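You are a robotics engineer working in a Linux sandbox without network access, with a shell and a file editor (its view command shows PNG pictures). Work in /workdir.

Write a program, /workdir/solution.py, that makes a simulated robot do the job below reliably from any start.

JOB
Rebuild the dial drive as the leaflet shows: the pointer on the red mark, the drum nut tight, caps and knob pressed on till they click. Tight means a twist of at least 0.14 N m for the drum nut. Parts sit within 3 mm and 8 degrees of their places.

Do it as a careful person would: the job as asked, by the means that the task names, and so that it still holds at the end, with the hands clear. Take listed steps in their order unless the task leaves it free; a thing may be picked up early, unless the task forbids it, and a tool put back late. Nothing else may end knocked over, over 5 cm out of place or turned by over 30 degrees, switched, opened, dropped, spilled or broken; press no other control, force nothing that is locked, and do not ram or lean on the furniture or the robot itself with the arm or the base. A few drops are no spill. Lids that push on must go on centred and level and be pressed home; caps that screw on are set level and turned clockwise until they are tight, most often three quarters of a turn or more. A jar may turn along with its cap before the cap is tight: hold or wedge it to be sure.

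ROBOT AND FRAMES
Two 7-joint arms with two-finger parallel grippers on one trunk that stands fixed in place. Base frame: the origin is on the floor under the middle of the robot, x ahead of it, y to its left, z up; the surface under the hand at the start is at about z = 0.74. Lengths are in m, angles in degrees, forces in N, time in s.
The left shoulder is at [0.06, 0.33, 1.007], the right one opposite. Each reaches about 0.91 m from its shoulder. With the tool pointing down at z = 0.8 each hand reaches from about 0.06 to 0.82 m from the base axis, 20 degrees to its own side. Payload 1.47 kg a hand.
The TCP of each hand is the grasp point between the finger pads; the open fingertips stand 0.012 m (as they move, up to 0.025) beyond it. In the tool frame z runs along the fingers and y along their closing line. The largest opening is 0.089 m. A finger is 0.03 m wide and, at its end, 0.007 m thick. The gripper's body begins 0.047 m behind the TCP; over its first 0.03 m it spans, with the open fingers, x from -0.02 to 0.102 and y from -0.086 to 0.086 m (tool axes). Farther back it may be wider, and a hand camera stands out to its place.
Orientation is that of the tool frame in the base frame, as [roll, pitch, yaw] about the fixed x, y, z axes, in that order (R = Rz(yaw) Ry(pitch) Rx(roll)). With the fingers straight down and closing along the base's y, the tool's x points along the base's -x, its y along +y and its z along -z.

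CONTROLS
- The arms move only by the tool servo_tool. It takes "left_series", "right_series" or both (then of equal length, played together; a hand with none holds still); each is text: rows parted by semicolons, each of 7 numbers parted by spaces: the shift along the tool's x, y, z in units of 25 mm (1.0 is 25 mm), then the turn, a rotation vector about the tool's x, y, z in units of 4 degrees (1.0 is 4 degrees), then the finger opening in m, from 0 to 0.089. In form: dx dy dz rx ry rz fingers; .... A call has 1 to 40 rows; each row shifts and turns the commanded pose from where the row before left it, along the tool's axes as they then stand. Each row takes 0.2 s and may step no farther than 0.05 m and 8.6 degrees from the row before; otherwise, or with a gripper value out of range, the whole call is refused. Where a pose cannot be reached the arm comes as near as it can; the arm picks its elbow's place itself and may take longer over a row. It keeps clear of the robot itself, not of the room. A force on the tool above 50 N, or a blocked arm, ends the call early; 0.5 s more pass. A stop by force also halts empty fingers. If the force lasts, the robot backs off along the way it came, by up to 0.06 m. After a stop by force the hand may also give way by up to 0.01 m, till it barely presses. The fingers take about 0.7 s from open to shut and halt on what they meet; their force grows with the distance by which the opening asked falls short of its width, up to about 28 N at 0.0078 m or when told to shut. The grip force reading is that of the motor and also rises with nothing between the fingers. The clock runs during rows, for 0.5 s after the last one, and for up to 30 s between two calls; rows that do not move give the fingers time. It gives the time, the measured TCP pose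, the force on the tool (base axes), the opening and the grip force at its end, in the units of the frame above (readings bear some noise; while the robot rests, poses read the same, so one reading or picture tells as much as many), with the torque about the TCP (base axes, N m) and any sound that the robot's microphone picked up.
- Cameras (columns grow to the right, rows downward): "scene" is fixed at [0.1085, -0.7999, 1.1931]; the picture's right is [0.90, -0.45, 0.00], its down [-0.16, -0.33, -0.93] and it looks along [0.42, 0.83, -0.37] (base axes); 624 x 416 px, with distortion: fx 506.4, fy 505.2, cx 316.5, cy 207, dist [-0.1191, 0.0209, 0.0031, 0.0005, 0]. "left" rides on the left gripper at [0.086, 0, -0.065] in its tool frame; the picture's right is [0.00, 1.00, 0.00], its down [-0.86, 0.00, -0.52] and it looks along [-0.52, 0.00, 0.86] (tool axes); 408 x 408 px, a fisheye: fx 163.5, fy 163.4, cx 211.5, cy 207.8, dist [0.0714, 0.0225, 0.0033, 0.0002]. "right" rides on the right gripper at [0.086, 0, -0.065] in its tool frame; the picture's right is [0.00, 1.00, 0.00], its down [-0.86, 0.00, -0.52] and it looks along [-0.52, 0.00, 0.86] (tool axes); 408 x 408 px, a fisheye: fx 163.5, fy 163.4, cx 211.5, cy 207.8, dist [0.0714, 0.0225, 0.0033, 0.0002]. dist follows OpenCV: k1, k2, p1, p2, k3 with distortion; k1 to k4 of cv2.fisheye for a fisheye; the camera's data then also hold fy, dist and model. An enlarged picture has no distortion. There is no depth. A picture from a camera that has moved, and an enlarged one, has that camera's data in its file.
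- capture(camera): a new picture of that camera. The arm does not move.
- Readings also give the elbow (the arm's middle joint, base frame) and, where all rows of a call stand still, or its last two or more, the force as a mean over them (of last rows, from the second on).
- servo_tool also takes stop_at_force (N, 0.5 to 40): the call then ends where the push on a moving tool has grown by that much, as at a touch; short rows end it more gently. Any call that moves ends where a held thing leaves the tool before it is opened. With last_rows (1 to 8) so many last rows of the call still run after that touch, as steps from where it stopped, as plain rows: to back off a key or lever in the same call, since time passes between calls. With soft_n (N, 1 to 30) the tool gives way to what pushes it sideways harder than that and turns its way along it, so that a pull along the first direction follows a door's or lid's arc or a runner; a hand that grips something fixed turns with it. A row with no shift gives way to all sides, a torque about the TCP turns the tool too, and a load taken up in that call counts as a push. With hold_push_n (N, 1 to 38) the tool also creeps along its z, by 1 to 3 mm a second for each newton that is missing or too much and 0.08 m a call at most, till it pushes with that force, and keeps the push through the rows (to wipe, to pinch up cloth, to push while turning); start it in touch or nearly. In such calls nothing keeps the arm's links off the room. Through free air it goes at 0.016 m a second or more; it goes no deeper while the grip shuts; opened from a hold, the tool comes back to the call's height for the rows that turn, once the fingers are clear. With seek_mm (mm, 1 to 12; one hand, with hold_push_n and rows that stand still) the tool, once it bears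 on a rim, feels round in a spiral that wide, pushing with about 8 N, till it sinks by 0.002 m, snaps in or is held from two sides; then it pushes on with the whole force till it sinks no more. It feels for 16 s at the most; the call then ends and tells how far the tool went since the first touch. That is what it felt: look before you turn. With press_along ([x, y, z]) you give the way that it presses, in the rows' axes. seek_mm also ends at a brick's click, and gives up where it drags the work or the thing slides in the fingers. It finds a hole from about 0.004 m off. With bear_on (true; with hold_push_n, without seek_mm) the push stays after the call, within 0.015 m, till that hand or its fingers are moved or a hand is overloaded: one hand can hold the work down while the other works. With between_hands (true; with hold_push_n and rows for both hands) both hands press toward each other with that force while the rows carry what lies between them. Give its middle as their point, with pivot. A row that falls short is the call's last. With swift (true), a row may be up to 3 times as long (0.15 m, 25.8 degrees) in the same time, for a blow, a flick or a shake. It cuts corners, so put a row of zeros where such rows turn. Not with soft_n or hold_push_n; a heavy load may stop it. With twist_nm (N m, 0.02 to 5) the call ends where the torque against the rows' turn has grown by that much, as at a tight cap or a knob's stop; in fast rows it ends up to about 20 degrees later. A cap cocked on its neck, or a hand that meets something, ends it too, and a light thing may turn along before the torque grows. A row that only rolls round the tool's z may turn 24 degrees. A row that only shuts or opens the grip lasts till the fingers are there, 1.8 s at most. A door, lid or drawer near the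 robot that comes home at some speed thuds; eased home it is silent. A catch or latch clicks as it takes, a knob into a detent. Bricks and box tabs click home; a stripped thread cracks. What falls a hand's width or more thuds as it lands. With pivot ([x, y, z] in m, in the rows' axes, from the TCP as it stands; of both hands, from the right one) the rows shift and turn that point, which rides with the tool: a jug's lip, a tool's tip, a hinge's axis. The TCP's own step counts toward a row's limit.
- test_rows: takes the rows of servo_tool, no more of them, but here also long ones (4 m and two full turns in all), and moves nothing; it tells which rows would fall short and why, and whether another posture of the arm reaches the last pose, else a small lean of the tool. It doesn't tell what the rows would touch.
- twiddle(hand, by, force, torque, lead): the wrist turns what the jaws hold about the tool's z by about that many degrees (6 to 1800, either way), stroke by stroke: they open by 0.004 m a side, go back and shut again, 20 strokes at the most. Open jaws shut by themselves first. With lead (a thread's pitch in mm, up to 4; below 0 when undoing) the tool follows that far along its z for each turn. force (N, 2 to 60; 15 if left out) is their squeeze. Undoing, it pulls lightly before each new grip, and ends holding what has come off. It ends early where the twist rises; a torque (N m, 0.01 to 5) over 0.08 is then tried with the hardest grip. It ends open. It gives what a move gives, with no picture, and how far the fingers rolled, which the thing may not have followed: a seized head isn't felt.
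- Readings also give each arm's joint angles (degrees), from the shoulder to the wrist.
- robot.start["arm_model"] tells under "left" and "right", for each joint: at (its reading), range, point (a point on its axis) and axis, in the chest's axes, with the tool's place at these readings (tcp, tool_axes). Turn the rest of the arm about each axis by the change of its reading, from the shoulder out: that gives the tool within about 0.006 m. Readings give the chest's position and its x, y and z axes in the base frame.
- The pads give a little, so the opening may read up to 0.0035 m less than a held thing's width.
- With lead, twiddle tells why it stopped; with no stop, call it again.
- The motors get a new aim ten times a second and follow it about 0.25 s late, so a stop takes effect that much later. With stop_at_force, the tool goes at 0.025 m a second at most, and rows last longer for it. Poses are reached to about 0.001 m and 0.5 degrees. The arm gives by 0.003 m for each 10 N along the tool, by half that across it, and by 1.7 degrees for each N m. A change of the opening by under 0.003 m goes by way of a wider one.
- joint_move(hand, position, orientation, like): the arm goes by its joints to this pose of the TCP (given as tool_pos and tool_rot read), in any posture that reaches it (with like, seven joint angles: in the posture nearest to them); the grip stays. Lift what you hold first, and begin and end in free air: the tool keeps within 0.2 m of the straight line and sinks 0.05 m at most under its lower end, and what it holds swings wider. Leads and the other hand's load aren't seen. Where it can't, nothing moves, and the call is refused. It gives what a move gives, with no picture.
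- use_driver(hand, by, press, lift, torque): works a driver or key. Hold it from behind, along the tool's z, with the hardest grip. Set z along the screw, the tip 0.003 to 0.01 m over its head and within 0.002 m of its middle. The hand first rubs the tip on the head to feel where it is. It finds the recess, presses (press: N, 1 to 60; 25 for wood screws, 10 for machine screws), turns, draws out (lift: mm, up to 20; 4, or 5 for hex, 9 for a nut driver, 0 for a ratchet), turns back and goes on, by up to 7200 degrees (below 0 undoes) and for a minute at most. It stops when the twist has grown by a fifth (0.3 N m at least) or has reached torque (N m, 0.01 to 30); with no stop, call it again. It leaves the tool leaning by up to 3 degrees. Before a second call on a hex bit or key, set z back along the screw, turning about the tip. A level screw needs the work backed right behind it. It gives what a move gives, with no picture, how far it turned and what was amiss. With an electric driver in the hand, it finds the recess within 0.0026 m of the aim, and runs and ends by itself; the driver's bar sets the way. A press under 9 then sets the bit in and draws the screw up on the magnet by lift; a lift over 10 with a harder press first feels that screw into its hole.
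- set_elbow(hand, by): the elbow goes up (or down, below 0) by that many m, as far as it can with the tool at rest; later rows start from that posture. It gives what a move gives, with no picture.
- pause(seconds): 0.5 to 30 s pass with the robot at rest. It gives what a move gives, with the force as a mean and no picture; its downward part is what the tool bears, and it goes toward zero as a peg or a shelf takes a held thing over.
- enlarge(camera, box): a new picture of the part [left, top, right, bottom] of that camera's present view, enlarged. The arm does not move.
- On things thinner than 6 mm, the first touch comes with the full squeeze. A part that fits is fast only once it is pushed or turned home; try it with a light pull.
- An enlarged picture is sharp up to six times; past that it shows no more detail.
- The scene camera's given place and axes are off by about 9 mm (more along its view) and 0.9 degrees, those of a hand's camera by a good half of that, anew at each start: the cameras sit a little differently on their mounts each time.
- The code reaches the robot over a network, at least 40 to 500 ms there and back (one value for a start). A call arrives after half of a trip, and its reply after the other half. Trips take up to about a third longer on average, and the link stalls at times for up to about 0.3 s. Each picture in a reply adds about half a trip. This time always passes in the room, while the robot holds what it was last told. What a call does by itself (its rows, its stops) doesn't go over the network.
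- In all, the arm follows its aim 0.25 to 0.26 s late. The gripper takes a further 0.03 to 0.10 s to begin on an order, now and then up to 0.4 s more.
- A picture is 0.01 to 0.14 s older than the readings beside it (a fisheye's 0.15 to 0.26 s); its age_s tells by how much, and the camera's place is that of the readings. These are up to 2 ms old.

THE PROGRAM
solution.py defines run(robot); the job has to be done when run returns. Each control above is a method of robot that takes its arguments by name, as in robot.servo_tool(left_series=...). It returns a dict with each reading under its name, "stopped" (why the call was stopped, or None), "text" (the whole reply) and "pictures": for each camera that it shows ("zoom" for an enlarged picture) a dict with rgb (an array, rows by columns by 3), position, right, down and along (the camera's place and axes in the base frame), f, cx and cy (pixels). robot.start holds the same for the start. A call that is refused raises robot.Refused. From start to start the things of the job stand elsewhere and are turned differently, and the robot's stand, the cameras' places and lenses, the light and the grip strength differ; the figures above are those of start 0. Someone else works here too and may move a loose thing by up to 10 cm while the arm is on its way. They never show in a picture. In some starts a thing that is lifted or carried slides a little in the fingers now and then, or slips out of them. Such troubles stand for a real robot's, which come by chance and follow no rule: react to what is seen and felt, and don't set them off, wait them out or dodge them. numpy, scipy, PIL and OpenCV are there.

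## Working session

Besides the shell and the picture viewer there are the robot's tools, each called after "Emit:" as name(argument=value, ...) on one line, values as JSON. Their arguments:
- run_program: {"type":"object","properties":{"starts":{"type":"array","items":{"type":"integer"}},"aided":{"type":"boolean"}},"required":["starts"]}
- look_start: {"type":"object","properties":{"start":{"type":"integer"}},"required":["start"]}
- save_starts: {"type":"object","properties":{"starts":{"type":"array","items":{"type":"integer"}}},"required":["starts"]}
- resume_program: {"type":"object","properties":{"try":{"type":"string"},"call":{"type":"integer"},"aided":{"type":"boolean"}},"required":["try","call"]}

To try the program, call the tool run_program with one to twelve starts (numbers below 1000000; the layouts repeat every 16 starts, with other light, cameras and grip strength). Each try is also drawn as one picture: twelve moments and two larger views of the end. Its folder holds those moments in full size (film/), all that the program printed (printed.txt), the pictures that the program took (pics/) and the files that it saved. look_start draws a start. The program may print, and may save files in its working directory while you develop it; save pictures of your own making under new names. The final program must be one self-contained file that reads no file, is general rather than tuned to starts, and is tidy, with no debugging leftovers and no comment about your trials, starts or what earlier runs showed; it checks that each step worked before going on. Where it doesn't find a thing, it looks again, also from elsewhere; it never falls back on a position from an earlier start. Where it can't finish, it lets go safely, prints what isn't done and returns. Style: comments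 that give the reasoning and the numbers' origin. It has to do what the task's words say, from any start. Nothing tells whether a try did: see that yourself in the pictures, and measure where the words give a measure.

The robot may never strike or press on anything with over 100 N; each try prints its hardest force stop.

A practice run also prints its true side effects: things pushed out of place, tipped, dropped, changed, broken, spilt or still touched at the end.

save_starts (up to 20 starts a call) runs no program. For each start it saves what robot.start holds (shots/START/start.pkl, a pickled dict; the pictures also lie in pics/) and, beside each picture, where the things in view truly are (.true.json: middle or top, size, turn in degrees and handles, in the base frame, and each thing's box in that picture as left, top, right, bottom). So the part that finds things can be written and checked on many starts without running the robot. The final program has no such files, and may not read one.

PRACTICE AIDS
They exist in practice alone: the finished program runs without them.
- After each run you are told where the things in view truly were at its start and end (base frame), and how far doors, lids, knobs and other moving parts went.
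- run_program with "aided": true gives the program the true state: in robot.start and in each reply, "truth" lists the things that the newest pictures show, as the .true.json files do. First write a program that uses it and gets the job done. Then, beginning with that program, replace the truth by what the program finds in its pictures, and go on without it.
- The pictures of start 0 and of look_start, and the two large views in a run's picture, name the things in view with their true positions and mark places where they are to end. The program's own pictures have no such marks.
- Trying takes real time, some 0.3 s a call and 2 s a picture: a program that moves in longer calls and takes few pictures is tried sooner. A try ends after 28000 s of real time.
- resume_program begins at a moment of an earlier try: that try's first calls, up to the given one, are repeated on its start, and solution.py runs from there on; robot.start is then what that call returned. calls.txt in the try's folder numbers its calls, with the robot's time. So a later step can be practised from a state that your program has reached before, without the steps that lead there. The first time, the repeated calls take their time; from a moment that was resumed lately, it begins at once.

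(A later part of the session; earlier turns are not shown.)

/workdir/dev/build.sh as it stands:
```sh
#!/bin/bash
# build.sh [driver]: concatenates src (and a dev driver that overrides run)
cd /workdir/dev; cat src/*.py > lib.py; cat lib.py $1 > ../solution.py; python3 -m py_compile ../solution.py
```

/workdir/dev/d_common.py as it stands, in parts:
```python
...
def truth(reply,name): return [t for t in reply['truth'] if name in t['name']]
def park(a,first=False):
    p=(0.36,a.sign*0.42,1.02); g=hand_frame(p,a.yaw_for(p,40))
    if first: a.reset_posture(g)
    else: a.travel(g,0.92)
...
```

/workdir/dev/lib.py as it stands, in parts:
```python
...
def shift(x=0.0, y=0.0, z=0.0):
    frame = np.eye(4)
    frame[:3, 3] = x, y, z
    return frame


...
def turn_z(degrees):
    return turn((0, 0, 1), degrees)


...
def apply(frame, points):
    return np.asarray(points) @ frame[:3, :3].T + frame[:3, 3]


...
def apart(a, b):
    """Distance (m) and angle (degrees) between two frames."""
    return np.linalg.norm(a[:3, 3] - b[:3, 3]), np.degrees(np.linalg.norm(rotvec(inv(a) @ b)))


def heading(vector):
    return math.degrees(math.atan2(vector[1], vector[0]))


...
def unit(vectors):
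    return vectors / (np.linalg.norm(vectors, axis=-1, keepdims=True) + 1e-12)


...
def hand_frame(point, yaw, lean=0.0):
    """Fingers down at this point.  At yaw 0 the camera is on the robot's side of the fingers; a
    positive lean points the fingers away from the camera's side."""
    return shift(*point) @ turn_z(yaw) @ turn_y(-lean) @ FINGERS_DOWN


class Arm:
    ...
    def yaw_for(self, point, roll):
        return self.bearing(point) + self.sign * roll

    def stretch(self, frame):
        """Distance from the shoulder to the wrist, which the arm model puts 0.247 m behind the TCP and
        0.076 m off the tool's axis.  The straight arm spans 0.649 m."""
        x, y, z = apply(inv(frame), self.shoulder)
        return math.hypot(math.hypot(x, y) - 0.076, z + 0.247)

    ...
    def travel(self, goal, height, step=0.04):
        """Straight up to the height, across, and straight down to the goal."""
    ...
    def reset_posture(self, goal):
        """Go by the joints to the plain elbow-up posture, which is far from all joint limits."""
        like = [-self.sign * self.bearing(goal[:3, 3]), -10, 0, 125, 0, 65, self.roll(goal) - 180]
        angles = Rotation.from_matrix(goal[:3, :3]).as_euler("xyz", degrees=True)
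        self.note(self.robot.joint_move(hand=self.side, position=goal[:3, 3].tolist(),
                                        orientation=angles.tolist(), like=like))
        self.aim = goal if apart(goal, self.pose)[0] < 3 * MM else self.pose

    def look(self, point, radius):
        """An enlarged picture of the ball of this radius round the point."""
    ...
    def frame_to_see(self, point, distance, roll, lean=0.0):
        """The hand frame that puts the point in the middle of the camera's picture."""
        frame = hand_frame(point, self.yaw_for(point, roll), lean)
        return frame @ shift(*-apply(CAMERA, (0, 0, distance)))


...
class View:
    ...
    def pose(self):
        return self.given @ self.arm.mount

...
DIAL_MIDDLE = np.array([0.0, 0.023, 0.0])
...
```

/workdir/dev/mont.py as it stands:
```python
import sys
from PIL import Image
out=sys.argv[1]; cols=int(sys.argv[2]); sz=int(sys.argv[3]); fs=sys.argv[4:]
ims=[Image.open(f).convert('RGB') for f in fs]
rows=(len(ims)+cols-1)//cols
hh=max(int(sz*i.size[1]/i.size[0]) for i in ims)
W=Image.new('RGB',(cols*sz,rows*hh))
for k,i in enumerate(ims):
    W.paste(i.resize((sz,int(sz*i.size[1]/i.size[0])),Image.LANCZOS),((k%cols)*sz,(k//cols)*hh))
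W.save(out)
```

```bash
cd /workdir; cut -c1-400 runs/010_start6/printed.txt | head -70
```

```text
calib [519.54  -9.11 770.8 ] -92.00922619941335 [ 0.03 -0.03  0.71] [-0.23  0.52  0.09] [0.22 0.31 0.19 0.26 0.28]
grip pulley t43.5 [413.9 -30.9 777.9] F [-0.5 -0.2 -0.3] T [-0.01  0.01  0.02] gap 0.0229 27.9  {}
over t54.5 [510.5 -16.6 824.2] F [0.5 0.5 0. ] T [-0.03  0.02 -0.02] gap 0.0229 28.0  {}
  miss [0.24 0.19 0.3 ]
down t58.6 [510.6 -17.  804. ] F [-0.2  0.6 -0.4] T [0.01 0.   0.04] gap 0.0229 28.5 stopped in row 12 (right hand): the force on the tool changed by as mu {}
  bottom at 6.099999999999994
grip cap t74.0 [354.1 196.9 779. ] F [0.5 0.3 0.1] T [ 0.   -0.01  0.03] gap 0.0126 28.0  {}
over t83.3 [510.1 -16.7 825.2] F [-0.2 -0.2  0.4] T [-0.01 -0.01  0.02] gap 0.0126 28.1  {}
  miss [-0.16  0.09  0.2 ]
down t86.3 [510.8 -17.4 815.3] F [2.3 1.9 0.5] T [ 0.07 -0.01 -0.01] gap 0.0126 28.0 stopped in row 8 (right hand): the force on the tool changed by as muc {}
  bottom at 16.299999999999983
push 8 t90.8 [511.3 -17.  815. ] F [-3.5 -0.2  8.3] T [-0.02  0.11  0.  ] gap 0.0126 27.9  {}
  bottom at 15.999999999999904
push 14 t93.2 [511.  -16.9 813.8] F [-4.8 -0.5 14.1] T [0.   0.13 0.02] gap 0.0126 28.3  {'heard': 'snap'}
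  bottom at 14.799999999999924
push 20 t95.7 [511.9 -17.  810.9] F [-7.2 -2.1 20.2] T [-0.14  0.2   0.  ] gap 0.0126 27.5  {}
  bottom at 11.89999999999991
push 28 t98.1 [512.1 -16.9 810.9] F [-10.1  -5.7  28.6] T [-0.17  0.28  0.01] gap 0.0126 28.0  {}
  bottom at 11.89999999999991
grip drum t114.7 [ 384.  -225.9  787.2] F [-0.5  0.8 -0.2] T [-0.01  0.   -0.02] gap 0.0218 28.2  {}
over t128.7 [502.9  52.8 852.1] F [-0.6  0.6  0.1] T [ 0.01  0.02 -0.01] gap 0.0218 28.2  {}
  miss [ 0.18 -0.71  0.9 ]
down t134.6 [503.9  53.2 813.3] F [-0.4  0.3  0.4] T [0.01 0.01 0.02] gap 0.0218 27.9 stopped in row 21 (right hand): the force on the tool changed by as mu {}
  bottom at 6.099999999999994
grip flywheel t148.7 [ 560.4 -190.9  777.2] F [-0.4 -0.6  2.6] T [-0.05 -0.01  0.02] gap 0.0472 27.7  {}
over t156.3 [492.  -80.  828.8] F [ 0.3  0.7 -1.9] T [ 0.02  0.01 -0.01] gap 0.0472 27.6  {}
  miss [-0.03  0.19 -1.4 ]
down t160.4 [492.7 -80.3 807.8] F [-0.3  0.3  0.3] T [-0.02  0.04  0.01] gap 0.0472 27.1 stopped in row 13 (right hand): the force on the tool changed by as mu {}
  bottom at 10.599999999999943
grip knob t180.1 [616.4 -22.1 782.2] F [-0.7 -0.9  2.5] T [ 0.04 -0.03  0.  ] gap 0.0316 27.4  {}
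over t193.6 [491.7 -81.1 836.2] F [-0.6 -0.4 -0.1] T [0.03 0.01 0.01] gap 0.0312 27.7  {}
  miss [-0.33 -0.91  1.  ]
down t196.9 [492.9 -80.1 825.1] F [ 3.7  3.7 -2.8] T [ 0.   -0.18  0.  ] gap 0.0312 27.5 stopped in row 9 (right hand): the force on the tool changed by as muc {'heard': 'snap'}
  bottom at 22.89999999999992
push 8 t201.3 [492.8 -80.2 825. ] F [0.4 2.6 8.2] T [-0.04 -0.03 -0.02] gap 0.0312 28.0  {}
  bottom at 22.799999999999933
push 14 t203.8 [492.8 -80.1 825. ] F [-1.8 -0.6 14.2] T [-0.08  0.07 -0.06] gap 0.0312 28.2  {}
  bottom at 22.799999999999933
push 20 t206.2 [492.8 -80.1 825. ] F [-3.4 -1.2 19.4] T [-0.15  0.09 -0.04] gap 0.0312 27.5  {}
  bottom at 22.799999999999933
push 28 t208.7 [493.2 -80.3 824.1] F [-7.7 -3.7 28.6] T [-0.15  0.17 -0.03] gap 0.0312 27.5  {}
  bottom at 21.90000000000003
grip nut t223.2 [ 388.2 -134.2  779.1] F [-0.5 -0.3 -0.3] T [0.03 0.   0.01] gap 0.0221 27.9  {}
over t232.2 [502.5  53.4 842.4] F [-0.7 -0.5 -1.5] T [0.03 0.05 0.01] gap 0.0221 27.6  {}
  miss [-0.22 -0.11 -0.7 ]
down t235.2 [503.2  53.2 831.1] F [ 0.6  0.6 -1.4] T [0.02 0.01 0.02] gap 0.0221 28.1 stopped in row 8 (right hand): the force on the tool changed by as muc {}
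  bottom at 31.99999999999992
twiddle t299.2 [503.9  53.2 828.1] F [ 0.  -0.2  0.1] T [0.01 0.   0.  ] gap 0.0339 0.1  {'fingers rolled': 1210.0, 'strokes': 7}
clock: 299.2
left_tool_pos: [0.36, 0.4201, 1.02]
left_tool_rot: [-180.0, -0.1, -123.4]
left_wrist_force: [0.0, 0.2, 0.0]
left_mean force: [-0.12, 0.03, 0.06]
left_torque: [-0.03, -0.04, 0.02]
left_finger_gap: 0.0888
left_gripper_force: 0.0
left_joint angles: [-11.7, -32.6, -4.0, 137.8, -2.2, 74.8, -137.9]
left_elbow: [-0.0496, 0.3107, 1.2809]
right_tool_pos: [0.5039, 0.0532, 0.8281]
right_tool_rot
  bottom at 28.999999999999915
twiddle t373.1 [504.6  53.8 826.2] F [ 0.5 -0.3  0.2] T [-0.03  0.    0.02] gap 0.0339 0.1 the twist at the wrist rose to the torque asked for {'fingers rolled': 958.0, 'strokes': 8}
clock: 373.1
left_tool_pos: [0.36, 0.4201, 1.02]
left_tool_rot: [-180.0, -0.1, -123.4]
left_wrist_force: [0.3, 0.0, 0.0]
left_mean force: [0.01, -0.13, -0.11]
left_torque: [-0.04, -0.02, 0.01]
left_finger_gap: 0.0888
left_gripper_force: 0.2
```

```bash
cd /workdir; python3 dev/mont.py pics/m.png 6 272 $(ls runs/010_start6/pics/*.png | tail -n +9 | head -24)
```

```text
(no output)
```

View /workdir/pics/m.png

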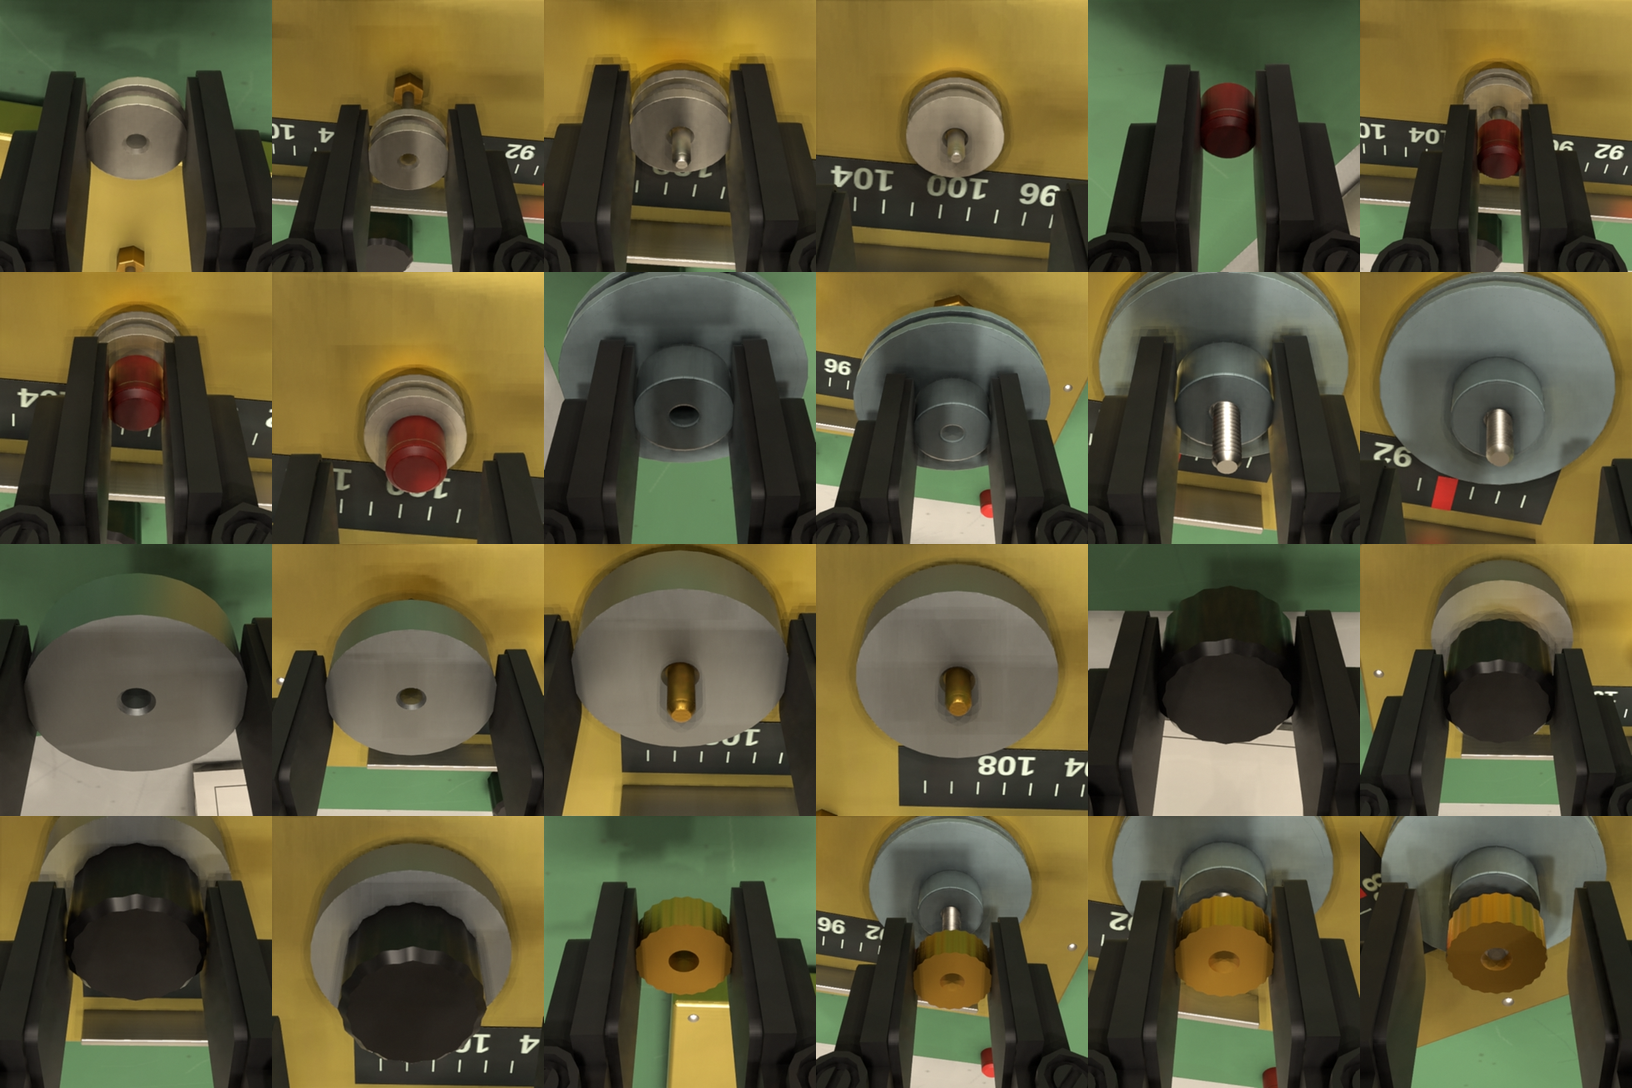

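```bash
cd /workdir
cd dev; cat >> d_common.py <<'EOF'
LOG=[]
def keep(tag,v,**k):
    LOG.append(dict(tag=tag,side=v.arm.side,hand=v.hand,gap=v.gap,mount=v.arm.mount.copy(),pic=dict(rgb=v.rgb,f=v.f,cx=v.middle[0],cy=v.middle[1],position=v.given[:3,3],right=v.given[:3,0],down=v.given[:3,1],along=v.given[:3,2]),**k))
EOF
cat d_common.py > d_data.py; cat >> d_data.py <<'EOF'
def run(robot):
    L,R=Arm(robot,'left'),Arm(robot,'right')
    T=robot.start
    things={}
    def add(r):
        for t in r.get('truth',[]): things[(t['name'],tuple(t['centre']))]=t
    add(T)
    t=truth(T,'chassis')[0]; ch=shift(*t['centre'][:2],.771)@turn_z(t['yaw'])
    for a in (L,R):
        p=(0.50,-0.04+a.sign*0.2,1.03); a.reset_posture(hand_frame(p,a.yaw_for(p,30)))
    for a in (L,R):
        for x in (0.38,0.67):
            for dy in (-.1,.1):
                keep('over',a.look((x,a.pose[1,3]+dy,.755),.17))
    park(R)
    S=[]
    def near(a,g):
        for _ in range(30):
            if a.stretch(g)<.625: break
            g=shift(*unit((a.shoulder-g[:3,3])*(1,1,0))*.01)@g
        return g
    for a in (L,R):
        for roll,lean,dist in ((25,10,.22),(25,-22,.2),(90,0,.21),(150,0,.21)):
            P=apply(ch,DIAL_MIDDLE)
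            a.travel(near(a,a.frame_to_see(P,dist,roll,lean)),.86); v=a.look(P,.1); keep('dial',v)
        todo=[t for t in things.values() if any(n in t['name'] for n in('pulley','cap','drum','fly','knob','pointer')) and (t['centre'][1]>ch[1,3])==(a is L)]
        todo.sort(key=lambda t:heading(np.array(t['centre'][:2])-ch[:2,3])*a.sign%360)
        for k,t in enumerate(todo):
            P=np.array(t['centre'])
            odd=t['tilt'] not in (0,180) or t['foot_top_z'][0]<.75 or 'pointer' in t['name']
            for roll in ((25,95) if odd else (25,)):
                g=near(a,a.frame_to_see(P,(.85-P[2]+.065)/.856,roll))
                a.travel(g,.85); keep('part',a.look(P,.045),truth=t)
        park(a)
    pickle.dump(dict(log=LOG,things=list(things.values()),start={k:v for k,v in T.items() if k!='pictures'}),open('data.pkl','wb'))
EOF
./build.sh d_data.py
```

```text
(no output)
```

Emit:
run_program(starts=[16,17,18,19], aided=true)

```text
start 16: the program crashed; ended at 88 s after 66 calls; force stops 0; side effects: none; picture: runs/011_start16/film.png
truly, at the start (base frame, m): dial drive chassis middle [0.68, -0.084, 0.781], turned -95.0 degrees; nylon pulley middle [0.622, 0.16, 0.755], turned -165.0 degrees; nylon pulley middle [0.592, 0.114, 0.755], turned 78.0 degrees; nylon pulley middle [0.442, 0.177, 0.744], turned 123.0 degrees; cord drum middle [0.431, -0.326, 0.761], turned 92.0 degrees; zinc flywheel middle [0.557, -0.259, 0.758], turned -84.0 degrees; orange pointer middle [0.498, 0.084, 0.759], turned 96.0 degrees; red axle cap middle [0.452, -0.074, 0.757], turned 106.0 degrees; red axle cap middle [0.459, -0.152, 0.757], turned 121.0 degrees; red axle cap middle [0.605, -0.356, 0.757], turned 109.0 degrees; drum nut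 middle [0.426, 0.018, 0.757], turned 176.0 degrees; black drive knob middle [0.545, -0.162, 0.761], turned -26.0 degrees; green job board middle [0.585, -0.115, 0.745], turned -90.0 degrees; blue t-shirt middle [0.622, 0.338, 0.788]; wash basket middle [0.6, 0.33, 0.765], turned -180.0 degrees
truly, at the end (base frame, m): dial drive chassis middle [0.68, -0.084, 0.781], turned -95.0 degrees; nylon pulley middle [0.622, 0.16, 0.755], turned -165.0 degrees; nylon pulley middle [0.592, 0.114, 0.755], turned 78.0 degrees; nylon pulley middle [0.442, 0.177, 0.744], turned 123.0 degrees; cord drum middle [0.431, -0.326, 0.761], turned 92.0 degrees; zinc flywheel middle [0.557, -0.259, 0.758], turned -84.0 degrees; orange pointer middle [0.498, 0.084, 0.759], turned 96.0 degrees; red axle cap middle [0.452, -0.074, 0.757], turned 106.0 degrees; red axle cap middle [0.459, -0.152, 0.757], turned 121.0 degrees; red axle cap middle [0.605, -0.356, 0.757], turned 109.0 degrees; drum nut middle [0.426, 0.018, 0.757], turned 176.0 degrees; black drive knob middle [0.545, -0.162, 0.761], turned -26.0 degrees; green job board middle [0.585, -0.115, 0.745], turned -90.0 degrees; folded blue t-shirt middle [0.584, -0.564, 0.769], turned -89.0 degrees; folded blue t-shirt middle [0.601, -0.559, 0.749], turned -91.0 degrees; blue t-shirt middle [0.622, 0.338, 0.788]
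Traceback (most recent call last):
  File "solution.py", line 536, in run
    a.travel(g,.85); keep('part',a.look(P,.045),truth=t)
    ~~~~~~~~^^^^^^^
  File "solution.py", line 207, in travel
    raise Trouble(f"the {self.side} arm did not get to {goal[:3, 3].round(3)}: {self.reply['stopped']}")
<run_path>.Trouble: the right arm did not get to [ 0.55 -0.26  0.85]: None

start 17: the program ran to its end; ended at 129 s after 90 calls; force stops 0; side effects: none; picture: runs/011_start17/film.png
truly, at the start (base frame, m): dial drive chassis middle [0.555, -0.007, 0.781], turned 103.0 degrees; nylon pulley middle [0.355, 0.158, 0.744], turned -61.0 degrees; nylon pulley middle [0.422, 0.139, 0.755], turned -34.0 degrees; nylon pulley middle [0.34, -0.025, 0.744], turned -77.0 degrees; cord drum middle [0.578, -0.208, 0.761], turned -109.0 degrees; zinc flywheel middle [0.702, -0.099, 0.757], turned 76.0 degrees; orange pointer middle [0.387, -0.181, 0.759], turned -138.0 degrees; red axle cap middle [0.402, -0.037, 0.757], turned 123.0 degrees; red axle cap middle [0.407, 0.216, 0.757], turned -3.0 degrees; red axle cap middle [0.354, -0.127, 0.746], turned -58.0 degrees; drum nut middle [0.44, -0.17, 0.757], turned 103.0 degrees; black drive knob middle [0.347, 0.074, 0.75], turned 65.0 degrees; folded blue t-shirt middle [0.534, -0.464, 0.769], turned -89.0 degrees; folded blue t-shirt middle [0.551, -0.459, 0.749], turned -91.0 degrees; green job board middle [0.535, -0.015, 0.745], turned -90.0 degrees; screening can middle [0.52, -0.69, 0.796], turned -90.0 degrees
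truly, at the end (base frame, m): dial drive chassis middle [0.555, -0.007, 0.781], turned 103.0 degrees; nylon pulley middle [0.355, 0.158, 0.744], turned -61.0 degrees; nylon pulley middle [0.422, 0.139, 0.755], turned -34.0 degrees; nylon pulley middle [0.34, -0.025, 0.744], turned -77.0 degrees; cord drum middle [0.578, -0.208, 0.761], turned -109.0 degrees; zinc flywheel middle [0.702, -0.099, 0.757], turned 76.0 degrees; orange pointer middle [0.387, -0.181, 0.759], turned -138.0 degrees; red axle cap middle [0.402, -0.037, 0.757], turned 123.0 degrees; red axle cap middle [0.407, 0.216, 0.757], turned -3.0 degrees; red axle cap middle [0.354, -0.127, 0.746], turned -58.0 degrees; drum nut middle [0.44, -0.17, 0.757], turned 103.0 degrees; black drive knob middle [0.347, 0.074, 0.75], turned 65.0 degrees; folded blue t-shirt middle [0.534, -0.464, 0.769], turned -89.0 degrees; blue t-shirt middle [0.572, 0.438, 0.788]; folded blue t-shirt middle [0.551, -0.459, 0.749], turned -91.0 degrees; wash basket middle [0.55, 0.43, 0.765], turned -180.0 degrees

start 18: the program ran to its end; ended at 98 s after 78 calls; force stops 0; side effects: none; picture: runs/011_start18/film.png
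truly, at the start (base frame, m): dial drive chassis middle [0.521, 0.035, 0.781], turned -90.0 degrees; nylon pulley middle [0.447, 0.269, 0.755], turned 65.0 degrees; nylon pulley middle [0.635, 0.18, 0.755], turned -136.0 degrees; nylon pulley middle [0.419, 0.006, 0.755], turned -91.0 degrees; cord drum middle [0.59, -0.171, 0.761], turned -112.0 degrees; zinc flywheel middle [0.378, 0.116, 0.758], turned -1.0 degrees; orange pointer middle [0.302, -0.11, 0.757], turned -47.0 degrees; red axle cap middle [0.611, -0.047, 0.757], turned -107.0 degrees; red axle cap middle [0.288, 0.142, 0.746], turned -60.0 degrees; red axle cap middle [0.565, 0.264, 0.757], turned -108.0 degrees; drum nut middle [0.368, 0.053, 0.757], turned 38.0 degrees; black drive knob middle [0.496, -0.185, 0.761], turned -88.0 degrees; green job board middle [0.485, 0.035, 0.745], turned -90.0 degrees; blue t-shirt middle [0.522, 0.488, 0.788]; wash basket middle [0.5, 0.48, 0.765], turned -180.0 degrees
truly, at the end (base frame, m): dial drive chassis middle [0.521, 0.035, 0.781], turned -90.0 degrees; nylon pulley middle [0.447, 0.269, 0.755], turned 65.0 degrees; nylon pulley middle [0.635, 0.18, 0.755], turned -136.0 degrees; nylon pulley middle [0.419, 0.006, 0.755], turned -91.0 degrees; cord drum middle [0.59, -0.171, 0.761], turned -112.0 degrees; zinc flywheel middle [0.378, 0.116, 0.758], turned -1.0 degrees; orange pointer middle [0.302, -0.11, 0.757], turned -47.0 degrees; red axle cap middle [0.611, -0.047, 0.757], turned -107.0 degrees; red axle cap middle [0.288, 0.142, 0.746], turned -60.0 degrees; red axle cap middle [0.565, 0.264, 0.757], turned -108.0 degrees; drum nut middle [0.368, 0.053, 0.757], turned 38.0 degrees; black drive knob middle [0.496, -0.185, 0.761], turned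 -88.0 degrees; folded blue t-shirt middle [0.484, -0.414, 0.769], turned -89.0 degrees; blue t-shirt middle [0.522, 0.488, 0.788]; folded blue t-shirt middle [0.501, -0.409, 0.749], turned -91.0 degrees; wash basket middle [0.5, 0.48, 0.765], turned -180.0 degrees

start 19: the program ran to its end; ended at 99 s after 78 calls; force stops 0; side effects: none; picture: runs/011_start19/film.png
truly, at the start (base frame, m): dial drive chassis middle [0.678, -0.016, 0.781], turned 75.0 degrees; nylon pulley middle [0.556, -0.022, 0.755], turned 56.0 degrees; nylon pulley middle [0.624, 0.246, 0.755], turned -37.0 degrees; nylon pulley middle [0.435, 0.188, 0.755], turned -173.0 degrees; cord drum middle [0.722, -0.217, 0.761], turned 108.0 degrees; zinc flywheel middle [0.426, -0.202, 0.758], turned 9.0 degrees; orange pointer middle [0.494, -0.24, 0.759], turned 110.0 degrees; red axle cap middle [0.508, 0.228, 0.757], turned 168.0 degrees; red axle cap middle [0.441, 0.234, 0.757], turned 38.0 degrees; red axle cap middle [0.477, -0.171, 0.757], turned -114.0 degrees; drum nut middle [0.576, -0.221, 0.757], turned 18.0 degrees; black drive knob middle [0.409, -0.09, 0.756], turned 50.0 degrees; green job board middle [0.585, -0.015, 0.745], turned -90.0 degrees; folded blue t-shirt middle [0.584, -0.464, 0.769], turned -89.0 degrees; folded blue t-shirt middle [0.601, -0.459, 0.749], turned -91.0 degrees
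truly, at the end (base frame, m): dial drive chassis middle [0.678, -0.016, 0.781], turned 75.0 degrees; nylon pulley middle [0.556, -0.022, 0.755], turned 56.0 degrees; nylon pulley middle [0.624, 0.246, 0.755], turned -37.0 degrees; nylon pulley middle [0.435, 0.188, 0.755], turned -173.0 degrees; cord drum middle [0.722, -0.217, 0.761], turned 108.0 degrees; zinc flywheel middle [0.426, -0.202, 0.758], turned 9.0 degrees; orange pointer middle [0.494, -0.24, 0.759], turned 110.0 degrees; red axle cap middle [0.508, 0.228, 0.757], turned 168.0 degrees; red axle cap middle [0.441, 0.234, 0.757], turned 38.0 degrees; red axle cap middle [0.477, -0.171, 0.757], turned -114.0 degrees; drum nut middle [0.576, -0.221, 0.757], turned 18.0 degrees; black drive knob middle [0.409, -0.09, 0.756], turned 50.0 degrees; folded blue t-shirt middle [0.584, -0.464, 0.769], turned -89.0 degrees; blue t-shirt middle [0.622, 0.438, 0.788]; folded blue t-shirt middle [0.601, -0.459, 0.749], turned -91.0 degrees; wash basket middle [0.6, 0.43, 0.765], turned -180.0 degrees
```

```bash
ls /workdir/runs
```

```text
002_start0
003_start0
004_start0
005_start2
006_start2
007_start2
008_start2
009_start6
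010_start6
011_start16
011_start17
011_start18
011_start19
```

```bash
cd /workdir/dev; python3 - <<'EOF'
s=open('d_data.py').read()
s=s.replace("def run(robot):","""_tr=Arm.travel
def tr(a,goal,h,step=.04):
    try: _tr(a,goal,h,step); bad=''
    except Trouble as e: bad='FAIL '+str(e)+a.reply['text'][-300:].replace('\\n',';')
    open('j.txt','a').write(f"{a.side} {goal[:3,3]*1000} roll {a.roll(goal):.0f} st {a.stretch(goal):.3f} {a.reply[a.side+'_joint angles']} {apart(a.pose,goal)[0]*1000:.1f} {bad}\\n")
Arm.travel=tr
def run(robot):""")
open('d_data.py','w').write(s)
EOF
./build.sh d_data.py
```

```text
(no output)
```

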